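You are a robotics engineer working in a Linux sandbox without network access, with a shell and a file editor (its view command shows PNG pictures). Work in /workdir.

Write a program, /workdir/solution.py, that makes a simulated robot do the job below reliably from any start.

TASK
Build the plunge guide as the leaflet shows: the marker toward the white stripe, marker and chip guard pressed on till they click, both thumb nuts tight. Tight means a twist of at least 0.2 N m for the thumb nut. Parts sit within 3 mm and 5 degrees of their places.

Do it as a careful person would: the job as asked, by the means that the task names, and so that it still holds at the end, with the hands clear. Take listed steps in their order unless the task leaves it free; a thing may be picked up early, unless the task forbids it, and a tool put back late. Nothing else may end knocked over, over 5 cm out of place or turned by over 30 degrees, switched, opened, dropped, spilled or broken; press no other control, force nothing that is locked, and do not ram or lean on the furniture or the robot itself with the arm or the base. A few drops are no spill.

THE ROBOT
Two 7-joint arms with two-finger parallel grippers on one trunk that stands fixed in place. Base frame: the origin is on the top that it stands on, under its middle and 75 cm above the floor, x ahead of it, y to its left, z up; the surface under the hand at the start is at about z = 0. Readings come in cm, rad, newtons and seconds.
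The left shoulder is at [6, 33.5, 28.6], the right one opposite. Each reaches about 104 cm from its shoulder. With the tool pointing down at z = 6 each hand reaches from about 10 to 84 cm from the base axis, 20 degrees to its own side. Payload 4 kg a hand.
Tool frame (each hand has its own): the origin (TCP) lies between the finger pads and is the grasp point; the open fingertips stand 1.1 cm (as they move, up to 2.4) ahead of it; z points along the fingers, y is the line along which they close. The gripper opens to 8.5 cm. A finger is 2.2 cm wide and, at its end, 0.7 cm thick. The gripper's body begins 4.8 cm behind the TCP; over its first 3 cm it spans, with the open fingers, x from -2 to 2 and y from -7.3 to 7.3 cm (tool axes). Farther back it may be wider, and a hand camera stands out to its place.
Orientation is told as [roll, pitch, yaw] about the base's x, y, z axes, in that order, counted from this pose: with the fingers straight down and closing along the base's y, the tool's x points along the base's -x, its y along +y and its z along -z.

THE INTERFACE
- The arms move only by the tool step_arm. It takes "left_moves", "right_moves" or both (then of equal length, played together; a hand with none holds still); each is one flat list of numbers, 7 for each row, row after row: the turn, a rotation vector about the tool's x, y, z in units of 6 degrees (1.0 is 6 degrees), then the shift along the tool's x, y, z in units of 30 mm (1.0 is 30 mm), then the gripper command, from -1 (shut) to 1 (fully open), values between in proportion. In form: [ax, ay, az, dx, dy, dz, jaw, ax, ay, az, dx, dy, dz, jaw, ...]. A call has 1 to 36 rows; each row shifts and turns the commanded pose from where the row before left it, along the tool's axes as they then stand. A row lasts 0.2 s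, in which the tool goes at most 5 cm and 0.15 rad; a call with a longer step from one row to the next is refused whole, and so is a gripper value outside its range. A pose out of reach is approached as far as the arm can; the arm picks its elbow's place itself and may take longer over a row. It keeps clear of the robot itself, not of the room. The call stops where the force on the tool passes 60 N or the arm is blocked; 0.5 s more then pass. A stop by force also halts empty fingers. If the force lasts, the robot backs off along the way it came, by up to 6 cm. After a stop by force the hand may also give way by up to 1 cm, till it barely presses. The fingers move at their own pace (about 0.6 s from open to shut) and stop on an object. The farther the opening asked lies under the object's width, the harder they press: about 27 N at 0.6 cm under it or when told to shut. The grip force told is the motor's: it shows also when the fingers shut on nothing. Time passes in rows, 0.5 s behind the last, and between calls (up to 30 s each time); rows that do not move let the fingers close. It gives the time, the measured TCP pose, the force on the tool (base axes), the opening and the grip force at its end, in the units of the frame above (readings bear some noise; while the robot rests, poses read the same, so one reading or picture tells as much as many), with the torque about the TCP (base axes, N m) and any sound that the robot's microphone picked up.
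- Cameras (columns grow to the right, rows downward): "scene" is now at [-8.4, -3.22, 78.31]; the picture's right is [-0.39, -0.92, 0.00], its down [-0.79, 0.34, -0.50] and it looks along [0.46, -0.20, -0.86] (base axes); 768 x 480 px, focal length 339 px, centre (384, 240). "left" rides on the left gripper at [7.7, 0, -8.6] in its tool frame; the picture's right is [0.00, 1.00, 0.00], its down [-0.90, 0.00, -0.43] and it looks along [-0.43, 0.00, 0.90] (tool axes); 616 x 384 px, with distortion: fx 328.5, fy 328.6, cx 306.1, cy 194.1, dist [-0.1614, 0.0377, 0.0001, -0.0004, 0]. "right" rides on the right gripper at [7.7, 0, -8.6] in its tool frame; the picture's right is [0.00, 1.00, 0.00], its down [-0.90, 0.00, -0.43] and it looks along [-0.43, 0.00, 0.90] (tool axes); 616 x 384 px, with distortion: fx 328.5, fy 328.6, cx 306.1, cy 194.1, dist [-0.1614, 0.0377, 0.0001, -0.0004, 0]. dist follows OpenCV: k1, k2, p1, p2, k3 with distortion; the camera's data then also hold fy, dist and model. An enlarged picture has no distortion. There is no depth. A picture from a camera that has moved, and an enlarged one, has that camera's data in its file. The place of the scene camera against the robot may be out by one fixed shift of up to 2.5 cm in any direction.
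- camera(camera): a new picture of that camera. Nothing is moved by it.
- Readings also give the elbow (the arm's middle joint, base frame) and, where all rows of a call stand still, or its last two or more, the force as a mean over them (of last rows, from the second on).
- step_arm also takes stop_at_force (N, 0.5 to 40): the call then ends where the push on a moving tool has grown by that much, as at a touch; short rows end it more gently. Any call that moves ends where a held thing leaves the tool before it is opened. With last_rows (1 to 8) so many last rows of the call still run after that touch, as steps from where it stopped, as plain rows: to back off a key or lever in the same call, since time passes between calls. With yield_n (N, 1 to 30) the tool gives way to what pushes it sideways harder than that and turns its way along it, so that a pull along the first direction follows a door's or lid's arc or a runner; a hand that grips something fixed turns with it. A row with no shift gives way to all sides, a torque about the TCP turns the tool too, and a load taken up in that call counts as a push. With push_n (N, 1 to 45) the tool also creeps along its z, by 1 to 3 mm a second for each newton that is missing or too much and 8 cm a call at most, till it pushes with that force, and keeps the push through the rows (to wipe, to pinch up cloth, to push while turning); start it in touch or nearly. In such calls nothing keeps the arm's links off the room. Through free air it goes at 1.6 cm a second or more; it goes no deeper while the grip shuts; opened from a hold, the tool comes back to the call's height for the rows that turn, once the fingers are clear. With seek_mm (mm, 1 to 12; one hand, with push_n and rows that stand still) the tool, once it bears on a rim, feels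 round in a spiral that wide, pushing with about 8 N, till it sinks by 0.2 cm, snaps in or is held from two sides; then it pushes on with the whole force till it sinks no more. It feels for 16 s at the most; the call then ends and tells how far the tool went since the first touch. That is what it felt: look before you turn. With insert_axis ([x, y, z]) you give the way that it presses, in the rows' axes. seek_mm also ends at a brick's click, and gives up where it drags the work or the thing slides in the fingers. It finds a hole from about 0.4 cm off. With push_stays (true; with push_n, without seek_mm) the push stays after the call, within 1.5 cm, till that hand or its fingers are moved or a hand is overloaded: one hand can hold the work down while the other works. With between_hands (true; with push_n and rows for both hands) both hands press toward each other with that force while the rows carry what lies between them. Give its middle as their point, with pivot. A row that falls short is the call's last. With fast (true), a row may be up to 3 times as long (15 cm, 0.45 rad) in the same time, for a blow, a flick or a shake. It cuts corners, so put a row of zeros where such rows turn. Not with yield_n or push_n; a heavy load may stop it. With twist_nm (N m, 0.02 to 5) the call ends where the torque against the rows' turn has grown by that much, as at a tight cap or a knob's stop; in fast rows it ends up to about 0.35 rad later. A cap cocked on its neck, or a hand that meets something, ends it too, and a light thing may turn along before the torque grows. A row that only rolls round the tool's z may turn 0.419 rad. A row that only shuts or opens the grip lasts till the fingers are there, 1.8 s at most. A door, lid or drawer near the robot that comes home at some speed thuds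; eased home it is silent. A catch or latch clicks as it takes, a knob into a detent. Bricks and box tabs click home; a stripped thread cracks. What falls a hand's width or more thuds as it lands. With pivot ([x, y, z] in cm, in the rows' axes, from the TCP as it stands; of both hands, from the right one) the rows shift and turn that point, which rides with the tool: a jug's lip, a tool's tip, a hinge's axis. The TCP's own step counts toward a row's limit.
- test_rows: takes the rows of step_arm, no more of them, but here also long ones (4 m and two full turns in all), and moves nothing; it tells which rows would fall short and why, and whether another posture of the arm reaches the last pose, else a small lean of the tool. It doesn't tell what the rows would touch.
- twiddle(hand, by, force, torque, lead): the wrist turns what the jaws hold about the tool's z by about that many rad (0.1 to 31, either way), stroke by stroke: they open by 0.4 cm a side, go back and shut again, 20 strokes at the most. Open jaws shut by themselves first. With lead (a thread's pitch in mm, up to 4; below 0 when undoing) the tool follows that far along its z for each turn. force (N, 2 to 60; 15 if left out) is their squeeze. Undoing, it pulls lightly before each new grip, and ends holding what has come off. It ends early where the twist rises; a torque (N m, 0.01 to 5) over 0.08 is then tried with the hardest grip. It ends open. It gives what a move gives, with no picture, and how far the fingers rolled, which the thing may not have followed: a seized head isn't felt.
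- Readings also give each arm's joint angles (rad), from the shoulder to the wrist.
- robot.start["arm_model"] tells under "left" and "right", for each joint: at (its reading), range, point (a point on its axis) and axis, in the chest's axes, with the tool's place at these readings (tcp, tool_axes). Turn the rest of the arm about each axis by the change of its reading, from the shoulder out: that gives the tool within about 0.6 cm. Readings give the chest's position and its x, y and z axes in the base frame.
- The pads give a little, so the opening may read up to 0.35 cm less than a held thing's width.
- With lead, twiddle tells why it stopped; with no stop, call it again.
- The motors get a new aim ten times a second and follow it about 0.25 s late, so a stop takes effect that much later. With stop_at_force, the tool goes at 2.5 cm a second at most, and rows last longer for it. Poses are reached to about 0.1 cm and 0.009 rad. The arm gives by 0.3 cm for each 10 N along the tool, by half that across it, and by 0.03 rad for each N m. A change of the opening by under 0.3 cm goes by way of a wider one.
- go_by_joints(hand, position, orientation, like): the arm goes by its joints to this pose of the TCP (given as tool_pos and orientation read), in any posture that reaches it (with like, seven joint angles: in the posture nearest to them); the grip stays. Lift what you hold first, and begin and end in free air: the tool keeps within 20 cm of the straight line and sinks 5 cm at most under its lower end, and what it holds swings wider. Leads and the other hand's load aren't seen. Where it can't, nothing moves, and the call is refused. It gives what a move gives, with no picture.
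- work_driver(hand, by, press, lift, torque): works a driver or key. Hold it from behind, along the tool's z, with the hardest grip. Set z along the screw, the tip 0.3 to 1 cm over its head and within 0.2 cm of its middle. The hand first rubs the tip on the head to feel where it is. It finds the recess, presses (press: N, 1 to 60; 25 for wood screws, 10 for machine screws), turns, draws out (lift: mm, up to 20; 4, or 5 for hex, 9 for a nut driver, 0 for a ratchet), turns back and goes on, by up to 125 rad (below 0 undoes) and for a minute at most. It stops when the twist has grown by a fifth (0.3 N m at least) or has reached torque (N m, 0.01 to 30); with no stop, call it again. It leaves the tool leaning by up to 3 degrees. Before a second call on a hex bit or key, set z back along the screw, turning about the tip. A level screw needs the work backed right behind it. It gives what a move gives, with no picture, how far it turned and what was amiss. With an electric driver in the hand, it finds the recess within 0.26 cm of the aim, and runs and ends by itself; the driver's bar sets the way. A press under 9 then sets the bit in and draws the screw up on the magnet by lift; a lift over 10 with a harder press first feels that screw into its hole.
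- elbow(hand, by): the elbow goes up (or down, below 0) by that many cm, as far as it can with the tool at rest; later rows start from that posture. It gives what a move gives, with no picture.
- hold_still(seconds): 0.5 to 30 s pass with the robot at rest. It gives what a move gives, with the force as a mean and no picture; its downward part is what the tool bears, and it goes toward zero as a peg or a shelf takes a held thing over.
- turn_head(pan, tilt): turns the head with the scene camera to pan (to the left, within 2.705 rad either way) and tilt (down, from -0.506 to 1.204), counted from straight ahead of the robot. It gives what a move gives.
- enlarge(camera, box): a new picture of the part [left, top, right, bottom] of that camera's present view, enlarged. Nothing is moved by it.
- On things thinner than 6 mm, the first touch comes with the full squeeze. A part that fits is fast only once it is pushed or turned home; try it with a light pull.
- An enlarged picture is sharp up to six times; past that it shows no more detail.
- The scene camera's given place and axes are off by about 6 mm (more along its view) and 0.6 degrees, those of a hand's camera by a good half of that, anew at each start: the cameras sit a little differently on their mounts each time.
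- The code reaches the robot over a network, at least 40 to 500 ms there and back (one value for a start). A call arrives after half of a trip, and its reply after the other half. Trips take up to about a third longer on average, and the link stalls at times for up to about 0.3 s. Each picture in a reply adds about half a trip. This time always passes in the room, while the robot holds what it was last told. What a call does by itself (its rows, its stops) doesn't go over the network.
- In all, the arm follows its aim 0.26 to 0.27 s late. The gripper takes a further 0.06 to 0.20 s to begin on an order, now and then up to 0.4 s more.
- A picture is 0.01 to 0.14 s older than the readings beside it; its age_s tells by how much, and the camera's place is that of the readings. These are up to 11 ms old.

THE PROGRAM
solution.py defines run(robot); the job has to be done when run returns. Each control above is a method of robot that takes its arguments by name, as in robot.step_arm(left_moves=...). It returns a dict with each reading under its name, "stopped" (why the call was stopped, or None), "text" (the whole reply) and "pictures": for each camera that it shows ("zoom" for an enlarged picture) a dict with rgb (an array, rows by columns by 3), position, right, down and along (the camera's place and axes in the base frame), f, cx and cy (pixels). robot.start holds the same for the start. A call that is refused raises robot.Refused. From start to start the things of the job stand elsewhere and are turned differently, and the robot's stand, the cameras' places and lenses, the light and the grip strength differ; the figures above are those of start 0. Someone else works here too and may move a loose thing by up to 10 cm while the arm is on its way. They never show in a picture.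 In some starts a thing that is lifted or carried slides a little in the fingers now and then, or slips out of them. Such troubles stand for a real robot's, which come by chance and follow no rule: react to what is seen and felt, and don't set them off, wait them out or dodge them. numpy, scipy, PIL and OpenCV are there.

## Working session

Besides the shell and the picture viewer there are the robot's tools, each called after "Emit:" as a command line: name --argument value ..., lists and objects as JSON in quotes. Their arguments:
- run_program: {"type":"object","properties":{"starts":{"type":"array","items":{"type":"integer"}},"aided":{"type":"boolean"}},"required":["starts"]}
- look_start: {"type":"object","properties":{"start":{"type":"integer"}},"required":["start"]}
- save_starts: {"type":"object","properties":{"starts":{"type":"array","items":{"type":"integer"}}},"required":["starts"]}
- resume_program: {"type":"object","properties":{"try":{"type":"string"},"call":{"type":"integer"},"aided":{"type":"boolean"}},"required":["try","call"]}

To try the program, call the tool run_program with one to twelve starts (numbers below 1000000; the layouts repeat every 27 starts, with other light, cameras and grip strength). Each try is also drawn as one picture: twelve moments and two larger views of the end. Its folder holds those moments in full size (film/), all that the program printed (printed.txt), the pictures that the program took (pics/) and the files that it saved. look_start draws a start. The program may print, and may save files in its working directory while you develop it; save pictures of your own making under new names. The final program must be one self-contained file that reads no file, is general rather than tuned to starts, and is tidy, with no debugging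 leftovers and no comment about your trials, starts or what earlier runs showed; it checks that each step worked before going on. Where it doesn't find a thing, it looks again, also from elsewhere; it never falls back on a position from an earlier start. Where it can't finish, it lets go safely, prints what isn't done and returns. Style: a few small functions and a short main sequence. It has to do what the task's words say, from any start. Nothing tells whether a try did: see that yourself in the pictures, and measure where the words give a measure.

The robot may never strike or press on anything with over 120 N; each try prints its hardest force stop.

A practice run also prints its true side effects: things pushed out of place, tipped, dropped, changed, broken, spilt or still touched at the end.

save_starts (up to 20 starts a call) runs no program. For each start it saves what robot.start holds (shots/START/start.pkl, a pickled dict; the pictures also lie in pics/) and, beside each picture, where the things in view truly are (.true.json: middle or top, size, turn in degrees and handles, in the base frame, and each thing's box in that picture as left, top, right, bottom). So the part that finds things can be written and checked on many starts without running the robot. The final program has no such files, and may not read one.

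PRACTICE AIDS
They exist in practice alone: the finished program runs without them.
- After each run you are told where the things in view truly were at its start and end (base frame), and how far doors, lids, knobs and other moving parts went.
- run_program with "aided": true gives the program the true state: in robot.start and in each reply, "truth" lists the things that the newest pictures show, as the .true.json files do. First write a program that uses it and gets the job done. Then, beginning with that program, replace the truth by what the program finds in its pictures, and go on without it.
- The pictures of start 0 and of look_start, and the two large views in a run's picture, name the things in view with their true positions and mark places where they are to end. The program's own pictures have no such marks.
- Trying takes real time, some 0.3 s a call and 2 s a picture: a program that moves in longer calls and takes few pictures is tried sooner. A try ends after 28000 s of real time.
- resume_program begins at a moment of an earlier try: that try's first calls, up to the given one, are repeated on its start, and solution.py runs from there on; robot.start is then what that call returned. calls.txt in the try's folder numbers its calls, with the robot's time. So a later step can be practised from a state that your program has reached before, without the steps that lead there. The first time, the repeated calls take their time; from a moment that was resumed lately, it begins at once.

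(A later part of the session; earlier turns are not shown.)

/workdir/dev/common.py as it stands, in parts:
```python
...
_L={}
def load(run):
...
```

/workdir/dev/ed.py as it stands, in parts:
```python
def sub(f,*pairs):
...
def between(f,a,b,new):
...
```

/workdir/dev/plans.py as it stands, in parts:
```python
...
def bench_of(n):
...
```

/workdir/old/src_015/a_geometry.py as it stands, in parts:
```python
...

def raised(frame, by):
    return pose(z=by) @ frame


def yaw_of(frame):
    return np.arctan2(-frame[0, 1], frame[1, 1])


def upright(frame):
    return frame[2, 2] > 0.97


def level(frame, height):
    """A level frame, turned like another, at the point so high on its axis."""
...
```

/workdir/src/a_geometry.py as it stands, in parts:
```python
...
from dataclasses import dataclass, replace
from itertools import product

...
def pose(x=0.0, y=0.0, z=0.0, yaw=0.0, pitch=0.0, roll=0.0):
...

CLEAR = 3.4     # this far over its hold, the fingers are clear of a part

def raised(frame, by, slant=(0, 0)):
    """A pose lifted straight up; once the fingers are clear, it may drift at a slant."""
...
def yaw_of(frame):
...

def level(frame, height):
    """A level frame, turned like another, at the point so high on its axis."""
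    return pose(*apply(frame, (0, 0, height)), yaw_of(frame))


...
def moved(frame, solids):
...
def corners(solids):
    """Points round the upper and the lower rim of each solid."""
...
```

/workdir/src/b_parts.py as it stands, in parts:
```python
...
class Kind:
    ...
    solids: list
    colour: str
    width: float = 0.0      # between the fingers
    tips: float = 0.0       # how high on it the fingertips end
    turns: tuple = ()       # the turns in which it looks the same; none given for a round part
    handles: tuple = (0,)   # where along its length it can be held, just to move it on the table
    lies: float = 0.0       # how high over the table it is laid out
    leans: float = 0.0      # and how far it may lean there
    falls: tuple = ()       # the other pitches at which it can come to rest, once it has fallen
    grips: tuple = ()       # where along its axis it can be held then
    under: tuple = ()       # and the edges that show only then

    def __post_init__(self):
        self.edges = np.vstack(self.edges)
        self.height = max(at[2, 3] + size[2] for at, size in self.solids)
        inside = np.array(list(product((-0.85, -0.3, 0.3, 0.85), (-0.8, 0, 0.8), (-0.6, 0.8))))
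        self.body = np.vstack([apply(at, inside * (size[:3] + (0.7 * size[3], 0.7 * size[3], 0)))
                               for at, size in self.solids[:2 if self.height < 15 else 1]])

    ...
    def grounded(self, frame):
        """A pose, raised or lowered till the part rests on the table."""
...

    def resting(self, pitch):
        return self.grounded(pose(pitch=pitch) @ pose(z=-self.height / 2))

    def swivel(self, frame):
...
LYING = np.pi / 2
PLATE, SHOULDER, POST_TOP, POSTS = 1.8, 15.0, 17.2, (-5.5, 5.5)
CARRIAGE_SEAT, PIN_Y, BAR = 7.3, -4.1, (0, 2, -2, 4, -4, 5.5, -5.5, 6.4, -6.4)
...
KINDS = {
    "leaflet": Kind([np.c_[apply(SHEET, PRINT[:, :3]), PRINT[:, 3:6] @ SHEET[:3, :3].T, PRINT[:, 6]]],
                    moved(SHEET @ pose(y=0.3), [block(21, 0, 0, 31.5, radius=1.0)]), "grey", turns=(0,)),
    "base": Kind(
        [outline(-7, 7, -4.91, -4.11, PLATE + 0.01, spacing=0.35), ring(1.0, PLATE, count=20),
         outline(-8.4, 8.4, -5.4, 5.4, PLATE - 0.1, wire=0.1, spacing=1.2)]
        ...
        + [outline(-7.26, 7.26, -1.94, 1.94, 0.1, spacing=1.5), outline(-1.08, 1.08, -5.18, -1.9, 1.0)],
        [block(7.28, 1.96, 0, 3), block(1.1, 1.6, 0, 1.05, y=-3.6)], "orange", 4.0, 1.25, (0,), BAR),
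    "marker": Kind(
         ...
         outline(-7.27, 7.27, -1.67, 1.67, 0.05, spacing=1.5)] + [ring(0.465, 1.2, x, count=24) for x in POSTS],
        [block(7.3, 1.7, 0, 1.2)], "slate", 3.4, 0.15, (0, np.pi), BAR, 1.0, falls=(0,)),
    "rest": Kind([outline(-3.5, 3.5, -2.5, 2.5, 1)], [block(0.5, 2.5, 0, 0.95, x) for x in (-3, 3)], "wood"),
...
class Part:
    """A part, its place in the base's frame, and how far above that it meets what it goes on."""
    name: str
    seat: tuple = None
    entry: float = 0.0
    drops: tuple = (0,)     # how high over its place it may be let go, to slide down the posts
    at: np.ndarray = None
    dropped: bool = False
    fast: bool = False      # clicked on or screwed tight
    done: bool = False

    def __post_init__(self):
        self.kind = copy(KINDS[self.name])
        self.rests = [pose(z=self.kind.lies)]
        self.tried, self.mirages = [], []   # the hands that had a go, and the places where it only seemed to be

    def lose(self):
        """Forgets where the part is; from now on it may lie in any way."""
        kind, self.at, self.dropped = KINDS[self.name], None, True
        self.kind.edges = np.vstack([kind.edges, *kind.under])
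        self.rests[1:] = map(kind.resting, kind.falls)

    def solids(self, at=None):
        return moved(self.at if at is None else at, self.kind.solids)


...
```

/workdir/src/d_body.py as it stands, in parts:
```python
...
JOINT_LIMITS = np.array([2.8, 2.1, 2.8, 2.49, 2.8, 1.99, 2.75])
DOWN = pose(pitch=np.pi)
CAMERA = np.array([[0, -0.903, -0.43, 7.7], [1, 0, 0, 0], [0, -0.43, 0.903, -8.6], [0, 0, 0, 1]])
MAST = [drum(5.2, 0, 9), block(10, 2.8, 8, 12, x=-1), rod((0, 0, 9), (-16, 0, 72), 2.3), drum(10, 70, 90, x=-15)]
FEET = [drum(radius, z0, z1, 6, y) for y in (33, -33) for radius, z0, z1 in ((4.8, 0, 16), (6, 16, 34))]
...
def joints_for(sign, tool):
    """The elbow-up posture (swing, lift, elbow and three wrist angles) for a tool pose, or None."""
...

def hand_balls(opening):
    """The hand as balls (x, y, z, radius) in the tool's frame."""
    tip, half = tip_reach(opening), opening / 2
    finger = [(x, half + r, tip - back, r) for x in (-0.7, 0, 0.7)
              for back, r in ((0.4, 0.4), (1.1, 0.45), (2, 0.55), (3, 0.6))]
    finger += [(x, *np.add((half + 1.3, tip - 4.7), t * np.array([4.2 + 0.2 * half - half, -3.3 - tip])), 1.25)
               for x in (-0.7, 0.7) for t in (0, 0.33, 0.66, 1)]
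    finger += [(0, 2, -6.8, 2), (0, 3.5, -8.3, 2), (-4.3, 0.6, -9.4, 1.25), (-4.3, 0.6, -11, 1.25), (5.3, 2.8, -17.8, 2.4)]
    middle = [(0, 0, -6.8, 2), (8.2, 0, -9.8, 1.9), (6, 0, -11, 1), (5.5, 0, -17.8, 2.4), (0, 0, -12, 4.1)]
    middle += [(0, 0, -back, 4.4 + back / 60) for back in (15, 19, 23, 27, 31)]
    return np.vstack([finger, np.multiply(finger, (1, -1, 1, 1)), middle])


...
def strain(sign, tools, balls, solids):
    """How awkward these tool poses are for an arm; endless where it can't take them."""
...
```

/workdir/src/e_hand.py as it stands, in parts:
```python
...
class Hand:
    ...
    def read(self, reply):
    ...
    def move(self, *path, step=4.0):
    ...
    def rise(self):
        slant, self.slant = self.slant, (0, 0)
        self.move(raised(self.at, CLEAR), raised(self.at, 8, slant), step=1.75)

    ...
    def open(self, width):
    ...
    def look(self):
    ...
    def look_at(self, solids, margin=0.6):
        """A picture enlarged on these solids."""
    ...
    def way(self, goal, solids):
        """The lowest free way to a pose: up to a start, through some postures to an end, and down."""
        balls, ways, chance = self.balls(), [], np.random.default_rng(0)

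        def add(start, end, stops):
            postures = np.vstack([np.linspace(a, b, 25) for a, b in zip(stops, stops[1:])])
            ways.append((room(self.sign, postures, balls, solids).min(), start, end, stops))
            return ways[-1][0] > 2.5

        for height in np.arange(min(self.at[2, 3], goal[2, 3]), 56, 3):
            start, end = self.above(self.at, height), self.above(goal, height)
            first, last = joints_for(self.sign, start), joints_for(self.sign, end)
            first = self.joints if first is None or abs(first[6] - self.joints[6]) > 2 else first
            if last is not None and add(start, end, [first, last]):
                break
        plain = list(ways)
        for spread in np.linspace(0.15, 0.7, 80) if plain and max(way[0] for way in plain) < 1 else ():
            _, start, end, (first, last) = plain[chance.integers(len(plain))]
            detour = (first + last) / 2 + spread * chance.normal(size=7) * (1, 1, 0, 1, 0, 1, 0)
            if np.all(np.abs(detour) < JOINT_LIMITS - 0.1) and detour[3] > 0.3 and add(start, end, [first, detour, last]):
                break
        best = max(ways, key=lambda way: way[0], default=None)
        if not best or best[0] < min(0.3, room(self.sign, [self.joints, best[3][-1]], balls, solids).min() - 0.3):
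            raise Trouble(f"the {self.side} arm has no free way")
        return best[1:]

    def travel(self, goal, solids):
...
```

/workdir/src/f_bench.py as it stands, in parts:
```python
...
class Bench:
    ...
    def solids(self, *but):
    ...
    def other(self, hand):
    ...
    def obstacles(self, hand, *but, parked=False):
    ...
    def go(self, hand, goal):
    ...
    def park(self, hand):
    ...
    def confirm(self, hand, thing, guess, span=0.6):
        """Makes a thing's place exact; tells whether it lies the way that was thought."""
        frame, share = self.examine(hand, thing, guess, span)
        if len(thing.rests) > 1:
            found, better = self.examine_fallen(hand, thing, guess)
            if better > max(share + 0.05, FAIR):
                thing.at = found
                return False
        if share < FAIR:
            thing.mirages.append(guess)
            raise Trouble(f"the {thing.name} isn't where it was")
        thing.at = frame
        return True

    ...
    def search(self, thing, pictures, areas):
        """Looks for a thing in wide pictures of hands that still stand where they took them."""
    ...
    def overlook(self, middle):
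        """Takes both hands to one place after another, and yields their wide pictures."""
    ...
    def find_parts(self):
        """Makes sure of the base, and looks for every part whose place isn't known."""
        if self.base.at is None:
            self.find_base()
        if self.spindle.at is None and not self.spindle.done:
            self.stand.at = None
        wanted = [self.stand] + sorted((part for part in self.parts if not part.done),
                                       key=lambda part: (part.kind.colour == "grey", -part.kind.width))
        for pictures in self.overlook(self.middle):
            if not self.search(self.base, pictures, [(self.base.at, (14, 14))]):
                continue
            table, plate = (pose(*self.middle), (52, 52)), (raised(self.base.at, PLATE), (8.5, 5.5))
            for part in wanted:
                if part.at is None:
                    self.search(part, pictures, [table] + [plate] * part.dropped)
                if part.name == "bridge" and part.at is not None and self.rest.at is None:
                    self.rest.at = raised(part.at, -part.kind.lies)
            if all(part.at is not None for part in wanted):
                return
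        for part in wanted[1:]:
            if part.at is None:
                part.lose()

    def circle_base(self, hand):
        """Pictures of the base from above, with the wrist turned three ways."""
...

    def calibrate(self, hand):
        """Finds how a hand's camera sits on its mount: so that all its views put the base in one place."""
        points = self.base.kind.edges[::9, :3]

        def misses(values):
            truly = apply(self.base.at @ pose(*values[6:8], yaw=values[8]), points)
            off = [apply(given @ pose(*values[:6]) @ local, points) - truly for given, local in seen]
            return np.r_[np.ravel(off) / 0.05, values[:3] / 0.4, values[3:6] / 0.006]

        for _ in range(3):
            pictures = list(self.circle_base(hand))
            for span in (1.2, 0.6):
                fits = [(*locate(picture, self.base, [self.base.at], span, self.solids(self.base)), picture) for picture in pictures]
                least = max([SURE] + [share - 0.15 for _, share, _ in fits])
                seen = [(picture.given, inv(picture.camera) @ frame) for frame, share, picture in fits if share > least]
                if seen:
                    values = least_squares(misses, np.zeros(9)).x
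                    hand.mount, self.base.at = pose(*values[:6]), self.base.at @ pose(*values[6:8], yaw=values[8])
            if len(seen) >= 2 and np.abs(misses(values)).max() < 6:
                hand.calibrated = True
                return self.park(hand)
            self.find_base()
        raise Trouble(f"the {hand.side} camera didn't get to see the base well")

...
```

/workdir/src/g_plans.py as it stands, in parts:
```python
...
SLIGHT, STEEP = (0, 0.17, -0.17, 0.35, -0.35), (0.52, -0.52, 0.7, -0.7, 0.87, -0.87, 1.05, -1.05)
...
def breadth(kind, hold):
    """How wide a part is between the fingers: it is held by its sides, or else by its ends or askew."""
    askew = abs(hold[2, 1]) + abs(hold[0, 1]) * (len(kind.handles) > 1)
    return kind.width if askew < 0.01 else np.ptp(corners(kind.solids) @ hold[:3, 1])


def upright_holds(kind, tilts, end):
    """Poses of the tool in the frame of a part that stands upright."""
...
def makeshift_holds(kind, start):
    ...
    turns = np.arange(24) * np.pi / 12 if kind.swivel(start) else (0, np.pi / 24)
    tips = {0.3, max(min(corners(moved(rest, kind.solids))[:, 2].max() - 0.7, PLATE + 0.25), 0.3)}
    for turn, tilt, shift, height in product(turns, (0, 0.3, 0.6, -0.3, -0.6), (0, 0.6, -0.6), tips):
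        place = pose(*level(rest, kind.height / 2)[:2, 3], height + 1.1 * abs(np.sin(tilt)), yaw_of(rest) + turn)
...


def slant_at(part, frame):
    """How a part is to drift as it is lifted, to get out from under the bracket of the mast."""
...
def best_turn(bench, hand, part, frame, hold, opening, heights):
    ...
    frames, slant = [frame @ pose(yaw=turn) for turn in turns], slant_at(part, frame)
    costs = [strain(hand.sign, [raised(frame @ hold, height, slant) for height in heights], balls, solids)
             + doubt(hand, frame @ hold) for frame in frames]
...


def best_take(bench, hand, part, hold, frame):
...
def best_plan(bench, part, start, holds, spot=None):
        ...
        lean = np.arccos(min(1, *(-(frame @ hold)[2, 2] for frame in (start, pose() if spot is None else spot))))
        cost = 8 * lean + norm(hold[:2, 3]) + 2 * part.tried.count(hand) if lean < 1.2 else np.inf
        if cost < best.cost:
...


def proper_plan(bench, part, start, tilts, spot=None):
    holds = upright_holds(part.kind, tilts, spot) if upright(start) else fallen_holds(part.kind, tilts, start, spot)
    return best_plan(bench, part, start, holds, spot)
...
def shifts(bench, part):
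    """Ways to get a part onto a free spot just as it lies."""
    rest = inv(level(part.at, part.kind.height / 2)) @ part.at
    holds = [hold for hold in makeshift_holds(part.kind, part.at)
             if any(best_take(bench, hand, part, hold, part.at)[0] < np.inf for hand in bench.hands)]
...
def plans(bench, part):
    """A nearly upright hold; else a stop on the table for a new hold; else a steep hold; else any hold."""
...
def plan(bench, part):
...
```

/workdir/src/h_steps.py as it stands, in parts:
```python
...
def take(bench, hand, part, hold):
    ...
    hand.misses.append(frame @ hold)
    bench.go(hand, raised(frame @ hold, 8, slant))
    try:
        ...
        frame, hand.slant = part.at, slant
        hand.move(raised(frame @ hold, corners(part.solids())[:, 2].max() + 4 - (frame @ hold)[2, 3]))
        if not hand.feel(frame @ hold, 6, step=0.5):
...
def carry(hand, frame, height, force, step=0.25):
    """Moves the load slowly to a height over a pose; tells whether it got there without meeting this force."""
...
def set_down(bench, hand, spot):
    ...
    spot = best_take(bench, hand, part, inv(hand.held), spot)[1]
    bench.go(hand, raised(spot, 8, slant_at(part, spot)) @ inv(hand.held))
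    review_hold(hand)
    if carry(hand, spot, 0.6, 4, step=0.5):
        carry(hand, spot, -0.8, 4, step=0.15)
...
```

```bash
cd /workdir; grep -nE "carriage|free way|find_parts|RELEASE|stopped" runs/023_start38/log.txt | grep -v ' F$' | cut -c1-200 | head -50; python3 dev/calls.py 023_start38 270 302 | cut -c1-170
```

```text
32:[58 109s]   fit#29 carriage r 0.86 at [ -3.81 -35.14   0.  ] p0 d [ 0.01 -0.03  0.  ] [0.  0.  0.1] true-off [-0.11  0.23  0.  ] tilt 0 yaw -0.4
52:[83 130s] find_parts done  cpu 11.9
61:[100 165s]   > step_arm stopped in row 9 (left hand): F; the commanded pose now lies on the row's line, as far along as the tool got
63:[102 169s] RELEASE None
65:[109 177s] find_parts done  cpu 0.6
74:[124 200s] RELEASE the drill bush slipped out
94:[137 211s] find_parts done  cpu 21.6
113:[171 286s]   > step_arm stopped in row 7 (right hand): F; the commanded pose now lies on the row's line, as far along as the tool got
115:[171 286s] RELEASE the fingers don't get down to the chip guard
123:[183 302s] find_parts done  cpu 2.9
165:[263 432s] plan carriage done left 20 cost 11.4 via [16.    -3.178  0.   ] cpu 2.3
166:[271 456s]   fit#121 carriage l 0.80 at [ -3.67 -35.34   0.  ] p0 d [-0.01  0.05  0.  ] [0.  0.  0.3] true-off [0.03 0.02 0.  ] tilt 0 yaw -0.1
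167:[276 463s]   fit#122 carriage l 0.89 at [ -3.68 -35.3    0.  ] p0 d [ 0.01 -0.01  0.  ] [ 0.   0.  -0.3] true-off [0.02 0.08 0.  ] tilt 0 yaw 0.6
168:[276 463s]   fit#123 carriage l 0.90 at [ -3.7  -35.19   0.04] p0 d [-0.11 -0.    0.04] [-0.   0.2 -0. ] true-off [0.01 0.18 0.04] tilt 0 yaw 0.6
169:[276 463s] take left carriage done w 3.98 q [-1.8  0.9 -0.   1.5  0.3  0.4  2.6] cpu 3.4
170:[277 465s] set_down left TROUBLE the left arm has no free way
171:[277 465s] RELEASE the left arm has no free way
172:[280 473s]   fit#124 carriage l 0.16 at [ -3.75 -35.11   7.98] p0 d [ 0.04 -0.04 -0.01] [ 0.  -0.1 -0.1] true-off [ 0.06 -0.83  2.48] tilt 29 yaw -0.6
173:[280 473s]   fit#125 carriage l 0.19 at [ -3.64 -35.81   7.35] p0 d [ 0.01  0.01 -0.05] [-0.   0.2 -0. ] true-off [ 0.17 -1.55  1.86] tilt 29 yaw -0.5
174:[281 476s]   > step_arm stopped in row 7 (left hand): F; the commanded pose now lies on the row's line, as far along as the tool got
177:[293 502s] find_parts done  cpu 2.7
178:[293 502s] plan carriage done left 20 cost 13.6 via [16.    -3.178  0.   ] cpu 2.0
179:[300 527s]   fit#127 carriage l 0.27 at [ -3.64 -35.71   0.  ] p0 d [-0.04  0.02  0.  ] [0.  0.  0.4] true-off [ 0.39 -2.08  0.  ] tilt 0 yaw 0.7
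180:[300 527s] take left carriage TROUBLE the carriage isn't where it was
181:[300 527s] RELEASE the carriage isn't where it was
183:[311 550s]   fit#129 carriage l 0.37 at [30.15  5.26  7.3 ] p0 d [-0.03 -0.02  0.  ] [0.  0.  0.1] true-off [34.15 39.21  7.3 ] tilt 0 yaw -10.8
184:[312 550s]   fit#130 carriage r 0.29 at [30.29  4.61  7.3 ] p0 d [ 0.02 -0.01  0.  ] [0.  0.  0.3] true-off [34.29 38.59  7.3 ] tilt 0 yaw -11.6
186:[320 560s]   fit#132 carriage r 0.00 at [30.14  5.33  7.3 ] p0 d [0. 0. 0.] [0. 0. 0.] true-off [34.14 39.28  7.3 ] tilt 0 yaw -10.8
187:[321 560s]   fit#133 carriage l 0.26 at [29.71  4.77  7.3 ] p0 d [-0.02  0.03  0.  ] [ 0.   0.  -0.1] true-off [33.71 38.72  7.3 ] tilt 0 yaw -10.9
189:[329 570s]   fit#135 carriage r 0.18 at [30.7   4.83  7.3 ] p0 d [-0.07  0.01  0.  ] [ 0.   0.  -1.4] true-off [34.71 38.91  7.3 ] tilt 0 yaw -15.3
190:[330 570s]   fit#136 carriage l 0.35 at [30.36  5.1   7.3 ] p0 d [-0.02  0.04  0.  ] [ 0.   0.  -0.2] true-off [34.37 39.17  7.3 ] tilt 0 yaw -15.1
192:[336 574s]   fit#138 carriage l 0.36 at [30.17  4.67  7.3 ] p0 d [-0.03  0.03  0.  ] [0.  0.  0.3] true-off [34.17 38.62  7.3 ] tilt 0 yaw -10.6
193:[337 574s]   fit#139 carriage r 0.21 at [29.42  5.54  7.3 ] p0 d [-0.05  0.    0.  ] [0.  0.  0.1] true-off [33.42 39.52  7.3 ] tilt 0 yaw -11.7
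196:[346 585s]   fit#142 carriage r 0.00 at [30.04  5.09  7.3 ] p0 d [0. 0. 0.] [0. 0. 0.] true-off [34.04 39.04  7.3 ] tilt 0 yaw -10.9
197:[347 585s]   fit#143 carriage l 0.27 at [29.68  4.52  7.3 ] p0 d [-0.02  0.04  0.  ] [ 0.  0. -0.] true-off [33.68 38.48  7.3 ] tilt 0 yaw -10.9
198:[347 585s] find_parts done  cpu 8.2
199:[347 585s] RELEASE the carriage wasn't found
201:[355 595s]   fit#145 carriage r 0.29 at [30.75  5.31  7.3 ] p0 d [0.08 0.12 0.  ] [ 0.   0.  -0.9] true-off [34.76 39.42  7.3 ] tilt 0 yaw -16.7
202:[356 595s]   fit#146 carriage l 0.40 at [30.12  5.26  7.3 ] p0 d [0.01 0.01 0.  ] [0.  0.  0.3] true-off [34.12 39.21  7.3 ] tilt 0 yaw -10.8
204:[364 605s]   fit#148 carriage r 0.00 at [30.09  5.31  7.3 ] p0 d [-0.  0.  0.] [0. 0. 0.] true-off [34.09 39.25  7.3 ] tilt 0 yaw -10.7
205:[365 605s]   fit#149 carriage l 0.28 at [29.72  4.78  7.3 ] p0 d [-0.06  0.03  0.  ] [ 0.   0.  -0.1] true-off [33.72 38.73  7.3 ] tilt 0 yaw -10.9
207:[373 615s]   fit#151 carriage l 0.35 at [29.76  4.47  7.3 ] p0 d [0.05 0.   0.  ] [ 0.   0.  -0.3] true-off [33.76 38.43  7.3 ] tilt 0 yaw -11.2
208:[374 615s]   fit#152 carriage r 0.18 at [29.42  5.59  7.3 ] p0 d [0.06 0.   0.  ] [0. 0. 0.] true-off [33.43 39.57  7.3 ] tilt 0 yaw -11.8
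210:[380 620s]   fit#154 carriage r 0.25 at [30.75  5.16  7.3 ] p0 d [0.05 0.06 0.  ] [ 0.   0.  -1.3] true-off [34.77 39.29  7.3 ] tilt 0 yaw -17.0
211:[381 620s]   fit#155 carriage l 0.35 at [30.18  4.65  7.3 ] p0 d [-0.02  0.03  0.  ] [0.  0.  0.3] true-off [34.18 38.6   7.3 ] tilt 0 yaw -10.8
214:[390 630s]   fit#158 carriage r 0.00 at [30.03  5.06  7.3 ] p0 d [ 0. -0.  0.] [0. 0. 0.] true-off [34.03 39.01  7.3 ] tilt 0 yaw -10.9
215:[391 630s]   fit#159 carriage l 0.30 at [29.7   4.44  7.3 ] p0 d [ 0.03 -0.01  0.  ] [ 0.  0. -0.] true-off [33.7  38.39  7.3 ] tilt 0 yaw -10.9
216:[391 630s] find_parts done  cpu 5.6
217:[391 630s] RELEASE the carriage wasn't found
219:[399 640s]   fit#161 carriage r 0.27 at [30.69  4.73  7.3 ] p0 d [0.14 0.05 0.  ] [ 0.   0.  -0.6] true-off [34.71 38.84  7.3 ] tilt 0 yaw -16.5
270 go_by_joints l {} 456.5 [-4.27, -29.26, 11.81] [0.0, -0.349, -1.491] F [0.1, -0.7, -0.1] w 5.23 0.1 
271 enlarge
272 step_arm l {'left_moves': 2} 458.3 [-4.25, -29.31, 6.97] [0.0, -0.349, -1.482] F [-0.1, -0.4, -0.3] w 5.23 0.1 
273 step_arm l {'left_moves': 7, 'stop_at_force': 6} 460.3 [-4.15, -29.55, 3.74] [0.0, -0.349, -1.482] F [-0.2, 0.6, 0.3] w 5.23 0.1 
274 step_arm l {'left_moves': 1} 461.2 [-4.19, -29.37, 3.72] [0.0, -0.349, -1.49] F [0.4, -0.3, 0.0] w 5.23 0.0 
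275 step_arm l {'left_moves': 1} 463.0 [-4.22, -29.35, 3.73] [0.0, -0.349, -1.49] F [1.7, 1.0, 1.6] w 3.98 21.8 
276 enlarge
277 step_arm l {'left_moves': 5} 465.2 [-4.13, -29.34, 11.63] [0.004, -0.348, -1.493] F [-0.2, -0.3, -3.5] w 3.98 22.4 
278 step_arm l {'left_moves': 5} 471.4 [-4.0, -29.22, 19.73] [-0.002, -0.351, -1.493] F [0.2, 0.9, -3.4] w 3.98 22.2 
279 step_arm l {'left_moves': 4} 473.3 [-4.24, -29.26, 11.64] [-0.002, -0.351, -1.493] F [-0.3, 0.7, -3.8] w 3.98 21.9 
280 enlarge
281 step_arm l {'left_moves': 15, 'stop_at_force': 4} 475.8 [-4.3, -29.44, 9.38] [0.004, -0.354, -1.486] F [0.3, 0.4, -3.4] w 3.98 21.7 stopped in row 7 (left hand): the 
282 step_arm l {'left_moves': 1} 476.8 [-4.28, -29.46, 9.49] [0.004, -0.356, -1.486] F [-0.3, -0.2, 0.1] w 4.88 0.1 
283 step_arm l {'left_moves': 5} 478.7 [-4.17, -29.42, 17.39] [0.0, -0.349, -1.484] F [-0.8, 0.0, 0.5] w 4.88 0.1 
284 step_arm l {'left_moves': 2} 479.7 [-4.25, -29.33, 21.97] [0.0, -0.347, -1.484] F [-0.1, 0.3, -1.3] w 4.88 0.0 
285 step_arm l {'left_moves': 1} 480.8 [-4.21, -29.38, 22.01] [0.0, -0.347, -1.484] F [-0.1, -0.1, -0.5] w 5.77 0.1 
286 step_arm l {'left_moves': 5} 482.4 [-4.22, -29.36, 30.01] [0.0, -0.347, -1.484] F [0.2, -0.2, -0.3] w 5.77 0.0 
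287 go_by_joints l {} 491.0 [11.44, -4.15, 38.44] [-0.028, -0.232, 0.74] F [0.4, 0.2, -0.7] w 5.77 0.1 
288 go_by_joints l {} 497.4 [24.02, 4.81, 51.06] [-0.002, 0.199, -3.142] F [-0.5, -0.1, 0.0] w 5.77 0.1 
289 step_arm l {'left_moves': 3} 498.7 [23.95, 4.65, 42.19] [-0.003, 0.199, 3.142] F [0.2, -0.2, -0.3] w 5.77 0.0 
290 camera
291 go_by_joints r {} 501.9 [23.99, -39.14, 41.97] [0.004, 0.196, -3.136] F [-0.3, 0.2, -0.2] w 3.24 0.1 
292 camera
293 enlarge
294 go_by_joints r {} 507.7 [40.01, -49.94, 49.93] [0.002, 0.0, -3.138] F [-0.2, 0.2, 0.4] w 3.24 0.0 
295 step_arm l {'left_moves': 1} 508.8 [23.98, 4.63, 42.22] [-0.002, 0.199, 3.142] F [0.2, 1.2, -0.7] w 5.2 0.0 
296 step_arm l {'left_moves': 2} 512.6 [23.9, 4.78, 47.71] [0.003, 0.201, 3.14] F [-1.2, -0.6, 0.5] w 5.2 0.0 
297 go_by_joints l {} 519.0 [11.22, -4.34, 30.87] [-0.018, -0.216, 0.74] F [0.0, 0.1, -0.3] w 5.2 0.0 
298 go_by_joints l {} 525.4 [-4.21, -28.47, 17.82] [0.0, -0.349, -1.492] F [-0.7, -0.1, 0.3] w 5.2 0.1 
299 step_arm l {'left_moves': 2} 526.6 [-4.23, -28.37, 11.81] [0.0, -0.349, -1.491] F [-0.4, -1.5, -0.7] w 5.18 0.1 
300 enlarge
301 step_arm l {'left_moves': 1} 528.1 [-4.21, -28.38, 11.77] [0.0, -0.349, -1.491] F [0.1, 0.4, 0.3] w 6.09 0.0 
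302 step_arm l {'left_moves': 5} 529.8 [-4.23, -28.49, 19.78] [0.0, -0.349, -1.492] F [0.4, -0.1, 0.2] w 6.09 0.0 
```

```bash
cd /workdir; cat > /tmp/piv.py <<'P'
exec(open('/workdir/dev/common.py').read())
import re
for d in sorted(glob.glob('/workdir/runs/0[12]*_start*')):
    if not os.path.exists(d+'/log.txt'): continue
    L=open(d+'/log.txt').read().split('\n')
    for i,l in enumerate(L):
        m=re.search(r'take (\w+) (carriage|bridge) done',l)
        if not m: continue
        prev=[x for x in L[:i] if 'plan '+m[2] in x][-1]
        if 'via None' in prev: continue
        call=int(l[1:].split()[0])
        try: D=load(os.path.basename(d)); r=D['calls'][call-2][2]
        except Exception as e: continue
        f=[x for x in L[:i] if 'fit#' in x][-1]; at=np.array(re.search(r'at \[(.*?)\]',f)[1].split(),float)
        nxt=[x for x in L[i:i+6] if 'fit#' in x and m[2] in x][:2]
        print(os.path.basename(d),m[2],prev.split('done')[1][:20],'off %.1f'%norm(at[:2]-r[m[1]+'_tool_pos'][:2]),'F',r[m[1]+'_gripper_force'],[(re.search(r' [lr] ([\d.]+)',x)[1],re.search(r'tilt (\d+)',x) and re.search(r'tilt (\d+)',x)[1]) for x in nxt])
    _L.clear()
P
python3 /tmp/piv.py
```

```text
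Traceback (most recent call last):
  File "/tmp/piv.py", line 16, in <module>
    print(os.path.basename(d),m[2],prev.split('done')[1][:20],'off %.1f'%norm(at[:2]-r[m[1]+'_tool_pos'][:2]),'F',r[m[1]+'_gripper_force'],[(re.search(r' [lr] ([\d.]+)',x)[1],re.search(r'tilt (\d+)',x) and re.search(r'tilt (\d+)',x)[1]) for x in nxt])
                                                                                     ~^^^^^^^^^^^^^^^^^^
KeyError: 'left_tool_pos'
```

```bash
cd /workdir; sed -i "s/r=D\['calls'\]\[call-2\]\[2\]/r=[c[2] for c in D['calls'][:call] if c[0]=='step_arm'][-1]/" /tmp/piv.py; python3 /tmp/piv.py
```

```text
010_start12 carriage  ('left', np.float64 off 0.1 F 20.8 [('0.62', '0')]
011_start12 carriage  ('left', np.float64 off 0.3 F 20.6 [('0.91', '0'), ('0.70', '0')]
011_start12 bridge  ('left', np.float64 off 0.0 F 20.7 [('0.85', '0'), ('0.83', '0')]
020_start11 carriage  left 20 cost 11.2 v off 6.1 F 23.1 []
020_start11 bridge  right 40 cost 9.9 v off 1.0 F 22.6 []
020_start26 carriage  right 10 cost 9.2 v off 5.1 F 32.4 [('0.77', '0'), ('0.77', '0')]
021_start11 carriage  left 20 cost 11.6 v off 5.9 F 22.7 [('0.15', '13'), ('0.48', '13')]
021_start11 carriage  right 40 cost 10.6  off 3.0 F 23.1 [('0.29', '4'), ('0.90', '4')]
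021_start11 bridge  right 40 cost 11.5  off 1.1 F 22.9 [('0.11', '0')]
021_start11 bridge  right 20 cost 12.8  off 4.7 F 22.8 [('0.10', '180')]
021_start11 bridge  right 40 cost 23.9  off 0.8 F 0.0 [('0.75', '180'), ('0.65', '180')]
021_start21 carriage  right 10 cost 7.9 v off 5.6 F 22.9 [('0.13', '34'), ('0.25', '34')]
021_start26 carriage  right 0 cost 5.2 vi off 3.9 F 32.8 [('0.35', '36'), ('0.49', '36')]
022_start35 bridge  left 0 cost 11.7 vi off 0.2 F 0.1 [('0.78', '0'), ('0.77', '0')]
022_start35 bridge  left 0 cost 25.8 vi off 4.1 F 44.1 [('0.93', '0'), ('0.89', '0')]
023_start38 carriage  left 20 cost 11.4 v off 5.9 F 21.8 [('0.16', '29'), ('0.19', '29')]
```

```bash
cd /workdir; cat > /tmp/alt.py <<'P'
import sys; A=sys.argv[1:]; sys.argv=sys.argv[:1]
exec(open('/workdir/dev/plans.py').read())
for n in map(int,A):
    b=bench_of(n)
    for p in b.parts:
        if p.name in('carriage','bridge') and p.at is not None:
            w=plan(b,p)
            if w.spot is not None or w.cost>3:
                print(n,p.name,p.at[:2,3].round(1),np.degrees(yaw_of(p.at)).round(),'chosen',w.hand.side,round(w.cost,1),w.hold[0,3].round(1))
                for off in BAR:
                    k=copy(p.kind); k.handles=(off,); o=[]
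                    for h in b.hands:
                        c=[(round(best_take(b,h,p,hold,p.at)[0],1),round(np.degrees(np.arccos(-hold[2,2])))) for hold in upright_holds(k,SLIGHT+STEEP,pose())]
                        o.append(sorted([x for x in c if x[0]<99],key=lambda x:x[1])[:4])
                    print('   ',off,o)
        if p.at is not None: p.at=None; b.base.kind.solids=b.base.kind.solids+p.solids(pose(*p.seat))
P
python3 /tmp/alt.py $(seq 0 26) 2>&1 | sed 's/np.float64//g'
```

```text
9 carriage [13.7 -2.4] -78.0 chosen left 5.9 0.5
    0 [[((1.0), 20), ((0.1), 30), ((0.0), 40)], []]
    2 [[((1.0), 0), ((0.0), 10), ((0.0), 20), ((0.0), 30)], [((1.5), 0), ((2.3), 0), ((1.0), 10), ((1.0), 10)]]
    -2 [[((1.7), 40)], []]
    4 [[((0.0), 0), ((0.2), 10), ((0.0), 10), ((0.0), 20)], [((0.6), 0), ((1.4), 0), ((0.4), 10)]]
    -4 [[], []]
    5.5 [[((0.0), 0), ((0.0), 10), ((0.0), 10), ((0.0), 20)], [((0.8), 0), ((1.4), 0), ((0.3), 10), ((0.4), 20)]]
    -5.5 [[], []]
    6.4 [[((0.0), 0), ((0.0), 10), ((0.0), 10), ((0.0), 20)], [((0.8), 0), ((1.4), 0), ((0.4), 10), ((0.0), 20)]]
    -6.4 [[], [((1.8), 30)]]
base left 5.581692639609411 [-5.5  0.  13.2] 0.0 [30.   4.4] -90.00000000000001
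11 carriage [ -3.7 -35.4] -85.0 chosen right 10.6 2.9
    0 [[], []]
    2 [[], [((1.1), 40)]]
    -2 [[], []]
    4 [[], [((0.7), 40)]]
    -4 [[], []]
    5.5 [[], [((0.5), 40), ((1.3), 50)]]
    -5.5 [[((2.4), 20), ((3.0), 20)], [((2.5), 40)]]
    6.4 [[], [((0.9), 30), ((0.4), 40), ((0.2), 50)]]
    -6.4 [[((0.9), 20), ((1.8), 20)], []]
11 bridge [  5.4 -50.9] -0.0 chosen right 11.8 -0.9
    0 [[], [((0.7), 40), ((0.7), 40), ((0.5), 50), ((0.5), 50)]]
    2 [[], [((0.9), 30), ((0.8), 40), ((0.6), 40), ((0.6), 50)]]
    -2 [[], [((0.9), 30), ((0.6), 40), ((0.8), 40), ((0.4), 50)]]
    4 [[], [((0.8), 30), ((0.5), 40), ((0.7), 50), ((0.2), 50)]]
    -4 [[], [((0.8), 30), ((0.5), 40), ((0.2), 50), ((0.7), 50)]]
    5.5 [[], [((0.6), 30), ((0.4), 40), ((0.8), 50), ((0.4), 50)]]
    -5.5 [[], [((0.6), 30), ((0.4), 40), ((0.4), 50), ((0.8), 50)]]
    6.4 [[], [((0.9), 20), ((0.6), 30), ((0.3), 40), ((0.9), 50)]]
    -6.4 [[], [((0.9), 20), ((0.6), 30), ((0.3), 40), ((0.4), 50)]]
17 carriage [13.4  2.5] -97.0 chosen right 7.1 -0.5
    0 [[], [((1.7), 20), ((0.6), 30), ((0.0), 40), ((2.8), 50)]]
    2 [[], [((2.3), 50)]]
    -2 [[((2.2), 0)], [((1.7), 0), ((0.1), 10), ((0.0), 20), ((0.0), 30)]]
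    4 [[], []]
    -4 [[((1.7), 0), ((0.7), 0), ((0.9), 10)], [((0.0), 0), ((0.7), 10), ((0.0), 10), ((0.0), 20)]]
    5.5 [[], []]
    -5.5 [[((1.8), 0), ((0.8), 0), ((0.3), 10), ((1.0), 20)], [((0.0), 0), ((0.0), 10), ((0.0), 10), ((1.2), 20)]]
    6.4 [[((1.0), 30)], []]
    -6.4 [[((1.8), 0), ((0.9), 0), ((0.4), 10), ((0.0), 20)], [((0.0), 0), ((0.0), 10), ((0.4), 10), ((2.2), 20)]]
21 carriage [13.1  0.2] -79.0 chosen right 7.9 -5.7
    0 [[((2.4), 50)], []]
    2 [[((1.1), 30), ((0.3), 40), ((0.4), 50)], []]
    -2 [[], []]
    4 [[((0.6), 10), ((0.0), 20), ((0.0), 30), ((0.0), 40)], [((1.5), 10), ((1.5), 10)]]
    -4 [[], [((1.1), 30)]]
    5.5 [[((0.1), 0), ((0.0), 10), ((0.0), 20), ((0.0), 30)], [((0.6), 0), ((1.5), 0)]]
    -5.5 [[], [((0.7), 10), ((0.0), 20), ((2.2), 30)]]
    6.4 [[((0.0), 0), ((0.6), 10), ((0.0), 10), ((0.0), 20)], [((0.6), 0), ((1.4), 0), ((0.8), 10)]]
    -6.4 [[((1.8), 0)], [((1.1), 0), ((0.0), 10), ((0.0), 20)]]
26 carriage [12.3  1.8] -89.0 chosen left 5.2 -4.0
    0 [[], []]
    2 [[], []]
    -2 [[], [((1.3), 20), ((0.8), 30)]]
    4 [[((4.1), 40)], []]
    -4 [[((1.1), 0)], [((0.4), 0), ((0.0), 10), ((0.0), 20), ((1.5), 30)]]
    5.5 [[((1.7), 20), ((0.9), 30)], []]
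    -5.5 [[((0.8), 0), ((0.9), 10)], [((0.0), 0), ((0.6), 10), ((0.0), 10), ((1.3), 20)]]
    6.4 [[((1.2), 10), ((0.2), 20), ((0.1), 30)], []]
    -6.4 [[((0.9), 0), ((0.4), 10)], [((0.0), 0), ((0.0), 10), ((0.4), 10)]]
```

```bash
cd /workdir; cp -r src old/src_023; grep -n "raised(.*slant\|slant_at\|rests\b" src/*.py | cut -c1-150; cat > /tmp/e3.py <<'P'
exec(open('/workdir/dev/ed.py').read())
between('src/a_geometry.py','CLEAR = 3.4','def level(','''def raised(frame, by):
    return pose(z=by) @ frame


def yaw_of(frame):
    return np.arctan2(-frame[0, 1], frame[1, 1]) if abs(frame[2, 1]) < 0.8 else np.arctan2(frame[1, 0], frame[0, 0])


def upright(frame):
    return frame[2, 2] > 0.997


''')
sub('src/d_body.py','''def hand_balls(''','''def withdrawn(tool, by, slant=(0, 0)):
    """A tool pose lifted along the pads till the fingers are clear of a part, and from there at a slant."""
    along = -tool[2, 1] * tool[:2, 1] / max(1 - tool[2, 1] ** 2, 0.1)
    return pose(*along * min(by, CLEAR) + np.multiply(slant, max(by - CLEAR, 0)), by) @ tool


def hand_balls(''','''DOWN = pose(pitch=np.pi)
''','''DOWN = pose(pitch=np.pi)
CLEAR = 3.4     # this far over its hold, the fingers are clear of a part
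''')
sub('src/b_parts.py','''    falls: tuple = ()       # the other pitches at which it can come to rest, once it has fallen
''','''    falls: tuple = ()       # the other tilts at which it can come to rest, once it has fallen; a bar rolls over
''','''        self.edges = np.vstack(self.edges)
''','''        self.edges = np.vstack(self.edges)
        self.bar = len(self.handles) > 1
''','''    def resting(self, pitch):
        return self.grounded(pose(pitch=pitch) @ pose(z=-self.height / 2))
''','''    def resting(self, tilt):
        return self.grounded((pose(roll=tilt) if self.bar else pose(pitch=tilt)) @ pose(z=-self.height / 2))
''','''"orange", 4.0, 1.25, (0,), BAR),''','''"orange", 4.0, 1.25, (0,), BAR,
        falls=(-LYING,)),''','BAR, 1.0, falls=(0,)),','BAR, 1.0, falls=(0, LYING, -LYING)),',
'''    dropped: bool = False
''','''    last: np.ndarray = None     # where it was when it got lost
    dropped: bool = False
''','''        kind, self.at, self.dropped = KINDS[self.name], None, True
''','''        self.last = self.last if self.at is None else self.at
        kind, self.at, self.dropped = KINDS[self.name], None, True
''')
sub('src/e_hand.py','self.move(raised(self.at, CLEAR), raised(self.at, 8, slant), step=1.75)','self.move(withdrawn(self.at, CLEAR), withdrawn(self.at, 8, slant), step=1.75)')
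between('src/e_hand.py','        plain = list(ways)','        best = max(ways','''        plain = list(ways)
        for count in range(300 if plain and max(way[0] for way in plain) < 1 else 0):
            best = max(ways, key=lambda way: way[0])
            if count > 80 and best[0] > 0.5:
                break
            _, start, end, stops = best if count % 3 == 2 else plain[chance.integers(len(plain))]
            spread = 0.1 if len(stops) == 3 else chance.uniform(0.15, 0.7)
            detour = np.mean(stops[1:-1] or stops, axis=0) + spread * chance.normal(size=7) * (1, 1, 0, 1, 0, 1, 0)
            if np.all(np.abs(detour) < JOINT_LIMITS - 0.1) and detour[3] > 0.3 and add(start, end, [stops[0], detour, stops[-1]]):
                break
''')
sub('src/f_bench.py','        if len(thing.rests) > 1:\n            found, better','        if thing.dropped:\n            found, better','            if len(thing.rests) > 1:\n                if any','            if thing.dropped:\n                if any')
between('src/f_bench.py','        for pictures in self.overlook(self.middle):','    def calibrate(','''        base_seen = False
        for pictures in chain(self.overlook(self.middle), self.retrace(wanted)):
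            base_seen = base_seen or self.search(self.base, pictures, [(self.base.at, (14, 14))])
            table, plate = (pose(*self.middle), (52, 52)), (raised(self.base.at, PLATE), (8.5, 5.5))
            for part in wanted if base_seen else ():
                if part.at is None:
                    self.search(part, pictures, [table] + [plate] * part.dropped)
                if part.name == "bridge" and part.at is not None and self.rest.at is None:
                    self.rest.at = raised(part.at, -part.kind.lies)
            if base_seen and all(part.at is not None for part in wanted):
                return
        for part in wanted[1:]:
            if part.at is None:
                part.lose()

    def circle(self, hand, frame):
        """Takes a hand to views of a place from above, with the wrist turned three ways; yields at each."""
        self.park(self.other(hand))
        balls, solids = hand.balls(), self.obstacles(hand)
        views = [(tilt, frame @ pose(z=9, yaw=yaw) @ DOWN @ pose(pitch=tilt) @ pose(z=-21))
                 for tilt in (0, 0.25, -0.25, 0.5, -0.5) for yaw in np.arange(18) * np.pi / 9]
        views = [(strain(hand.sign, [view], balls, solids) + abs(tilt), view) for tilt, view in views]
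        views = [(cost, joints_for(hand.sign, view)[6], view) for cost, view in views if cost < np.inf]
        for wrist in (-1.5, 0, 1.5) if views else ():
            with suppress(Trouble):
                self.go(hand, min(views, key=lambda view: view[0] + (view[1] - wrist) ** 2)[2])
                yield

    def retrace(self, parts):
        """Wide pictures from round the places where parts got lost, as long as those are missing."""
        for part, hand in product(parts, self.hands):
            with suppress(Trouble):
                for _ in self.circle(hand, pose(*part.last[:2, 3])) if part.at is None and part.last is not None else ():
                    yield [hand.look()]

''')
sub('src/f_bench.py','pictures = list(self.circle_base(hand))','pictures = [hand.look_at(self.base.solids(), 1.5) for _ in self.circle(hand, self.base.at)]')
sub('src/a_geometry.py','import product','import chain, product')
sub('src/g_plans.py','(len(kind.handles) > 1)','kind.bar',
'''    tips = {0.3, max(min(corners(moved(rest, kind.solids))[:, 2].max() - 0.7, PLATE + 0.25), 0.3)}
''','''    top = corners(moved(rest, kind.solids[:1] if kind.bar else kind.solids))[:, 2].max()
    tips, shifts = ({top - 1.3}, kind.handles) if kind.bar else ({0.3, np.clip(top - 0.7, 0.3, PLATE + 0.25)}, (0, 0.6, -0.6))
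''','(0, 0.6, -0.6), tips):','shifts, tips):',
'[raised(frame @ hold, height, slant) for','[withdrawn(frame @ hold, height, slant) for',
'8 * lean + norm(hold[:2, 3]) + 2','8 * lean + norm(hold[:2, 3]) ** 2 / 2 + 2',
'if upright(start) else fallen_holds','if start[2, 2] > 0.75 else fallen_holds',
'''    """Ways to get a part onto a free spot just as it lies."""
    rest = inv(level(part.at, part.kind.height / 2)) @ part.at
''','''    """Ways to get a part onto a free spot just as it lies; a bar is rolled on the way, so that it settles upright."""
    rest = inv(level(part.at, part.kind.height / 2)) @ part.at
    if part.kind.bar:
        rest = part.kind.resting(0.66 * rest[2, 1])
''')
sub('src/h_steps.py','bench.go(hand, raised(frame @ hold, 8, slant))','bench.go(hand, withdrawn(frame @ hold, 8, slant))',
'hand.move(raised(frame @ hold, corners','hand.move(withdrawn(frame @ hold, corners',
'bench.go(hand, raised(spot, 8, slant_at(part, spot)) @ inv(hand.held))','bench.go(hand, withdrawn(spot @ inv(hand.held), 8, slant_at(part, spot)))',
'if carry(hand, spot, 0.6, 4, step=0.5):','if carry(hand, spot, 0.6, 10, step=0.5):')
P
python3 /tmp/e3.py; ./mk.sh; cat dev/sf.py; grep -n "fit#" runs/023_start41/log.txt | sed -n '105,125p' | cut -c1-170
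```

```text
src/a_geometry.py:46:def raised(frame, by, slant=(0, 0)):
src/b_parts.py:30:        """A pose, raised or lowered till the part rests on the table."""
src/b_parts.py:123:        self.rests = [pose(z=self.kind.lies)]
src/b_parts.py:130:        self.rests[1:] = map(kind.resting, kind.falls)
src/e_hand.py:64:        self.move(raised(self.at, CLEAR), raised(self.at, 8, slant), step=1.75)
src/f_bench.py:76:        guesses = np.vstack([place @ headings(thing.kind, rest, 1.2) for rest in thing.rests])
src/f_bench.py:88:        if len(thing.rests) > 1:
src/f_bench.py:114:        found = sorted(((score, frame, picture.hand) for picture, rest, area in product(pictures, thing.rests, areas)
src/f_bench.py:120:            if len(thing.rests) > 1:
src/g_plans.py:56:def slant_at(part, frame):
src/g_plans.py:72:    frames, slant = [frame @ pose(yaw=turn) for turn in turns], slant_at(part, frame)
src/g_plans.py:73:    costs = [strain(hand.sign, [raised(frame @ hold, height, slant) for height in heights], balls, solids)
src/g_plans.py:169:        yield from stops(bench, part, part.rests[1], STEEP)
src/h_steps.py:16:    slant = slant_at(part, frame)
src/h_steps.py:19:    bench.go(hand, raised(frame @ hold, 8, slant))
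src/h_steps.py:83:    bench.go(hand, raised(spot, 8, slant_at(part, spot)) @ inv(hand.held))
src/h_steps.py:87:    part.at, hand.slant = spot, slant_at(part, spot)
1434 lines
exec(open('/workdir/dev/common.py').read())
ims=[]; re='-r' in sys.argv
for a in sys.argv[1:]:
    if a[0]=='-': continue
    if '_' in a: run=a
    elif a[0]=='p': ims.append(overlay(pic(run,int(a[1:])),label=a))
    else: ims.append(showfit(run,int(a),refit=re))
mont(ims,'/tmp/a.png',3 if len(ims)>4 else 2)
163:[296 503s]   fit#104 bridge l 0.41 at [ 20.02 -21.29   1.  ] p0 d [0.02 0.07 0.  ] [ 0.  0. -0.] true-off [ 0.32  0.81 -0.1 ] tilt 90 yaw -179.9
164:[296 503s]   fit#105 bridge l 0.47 at [ 19.71 -22.29   0.  ] p0 d [-0.02 -0.08  0.  ] [ 0.   0.  -0.3] true-off [ 0.01 -0.19 -1.1 ] tilt 90 yaw -0.2
165:[296 503s]   fit#106 bridge l 0.47 at [ 19.71 -22.28   0.  ] p0 d [0.03 0.08 0.  ] [ 0.   0.  -0.4] true-off [ 0.01 -0.18 -1.1 ] tilt 90 yaw 179.7
166:[296 503s]   fit#107 bridge l 0.51 at [ 19.9  -21.74   0.55] p5 d [0.05 0.11 0.  ] [1.7 0.7 0.9] true-off [ 0.16  0.4  -0.55] tilt 90 yaw -174.8
167:[296 503s]   fit#108 bridge l 0.48 at [ 19.76 -22.26   0.05] p3 d [-0.03  0.08  0.05] [2.8 1.3 1.6] true-off [ 0.06 -0.13 -1.05] tilt 90 yaw -178.6
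168:[296 503s]   fit#109 bridge l 0.55 at [ 19.87 -21.86   0.4 ] p9 d [ 0.   -0.1   0.09] [-2.9  2.6  2. ] true-off [ 0.2   0.33 -0.7 ] tilt 90 yaw -178.2
169:[296 503s]   fit#110 bridge l 0.57 at [ 20.01 -21.44   0.83] p8 d [ 0.04 -0.01 -0.06] [-3.4 -3.1 -2.2] true-off [ 0.33  0.74 -0.28] tilt 90 yaw -178.4
170:[297 503s]   fit#111 bridge l 0.28 at [ 20.88 -23.06   0.  ] p0 d [ 0.06 -0.03  0.  ] [0.  0.  0.1] true-off [ 1.18 -0.96 -1.1 ] tilt 90 yaw 0.1
171:[297 503s]   fit#112 bridge l 0.27 at [ 20.87 -23.06   0.  ] p0 d [-0.06  0.03  0.  ] [0. 0. 0.] true-off [ 1.17 -0.96 -1.1 ] tilt 90 yaw -179.9
172:[297 503s]   fit#113 bridge l 0.32 at [ 20.83 -23.04   1.  ] p0 d [-0.02  0.04  0.  ] [0.  0.  0.2] true-off [ 1.13 -0.94 -0.1 ] tilt 90 yaw -179.8
173:[297 503s]   fit#114 bridge l 0.31 at [ 20.83 -23.04   1.  ] p0 d [ 0.   -0.04  0.  ] [0.  0.  0.3] true-off [ 1.13 -0.94 -0.1 ] tilt 90 yaw 0.2
174:[297 503s]   fit#115 bridge l 0.36 at [ 21.07 -21.63   2.19] p15 d [-0.09 -0.03 -0.01] [-7.7  1.6  1. ] true-off [1.48 0.58 1.06] tilt 90 yaw 177.8
175:[297 503s]   fit#116 bridge l 0.28 at [ 20.98 -21.36   2.45] p29 d [-0.03 -0.05 -0.03] [-5.7 -1.6 -0.5] true-off [1.39 1.01 1.28] tilt 90 yaw -178.2
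176:[297 503s]   fit#117 bridge l 0.24 at [ 21.71 -21.84   2.52] p35 d [0.05 0.01 0.  ] [0.6 1.2 0.3] true-off [2.23 0.52 1.31] tilt 90 yaw 178.9
177:[297 503s]   fit#118 bridge l 0.32 at [ 21.25 -18.98   3.55] p36 d [ 0.08 -0.01 -0.01] [ 0.1 -0.7 -2.2] true-off [1.29 2.88 2.34] tilt 90 yaw -171.3
178:[298 503s]   fit#119 bridge l 0.39 at [ 19.73 -22.34   0.  ] p0 d [-0.21 -0.05  0.  ] [ 0.   0.  -0.7] true-off [ 0.03 -0.24 -1.1 ] tilt 90 yaw 0.1
179:[298 503s]   fit#120 bridge l 0.39 at [ 19.73 -22.34   0.  ] p0 d [0.22 0.03 0.  ] [ 0.   0.  -0.8] true-off [ 0.03 -0.24 -1.1 ] tilt 90 yaw -179.9
180:[298 503s]   fit#121 bridge l 0.29 at [ 20.76 -23.     1.  ] p0 d [-0.01 -0.    0.  ] [0.  0.  0.2] true-off [ 1.06 -0.9  -0.1 ] tilt 90 yaw -179.8
181:[298 503s]   fit#122 bridge l 0.30 at [ 20.76 -23.     1.  ] p0 d [0.02 0.   0.  ] [0.  0.  0.3] true-off [ 1.06 -0.9  -0.1 ] tilt 90 yaw 0.2
182:[298 503s]   fit#123 bridge l 0.47 at [ 19.89 -21.8    0.51] p3 d [ 0.07  0.12 -0.03] [ 2.  -2.5 -2.6] true-off [ 0.18  0.33 -0.59] tilt 90 yaw -177.9
183:[298 503s]   fit#124 bridge l 0.48 at [ 19.65 -22.26   0.01] p2 d [-0.02  0.1   0.01] [ 1.5 -0.6 -0.7] true-off [-0.03 -0.15 -1.09] tilt 90 yaw 179.4
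```

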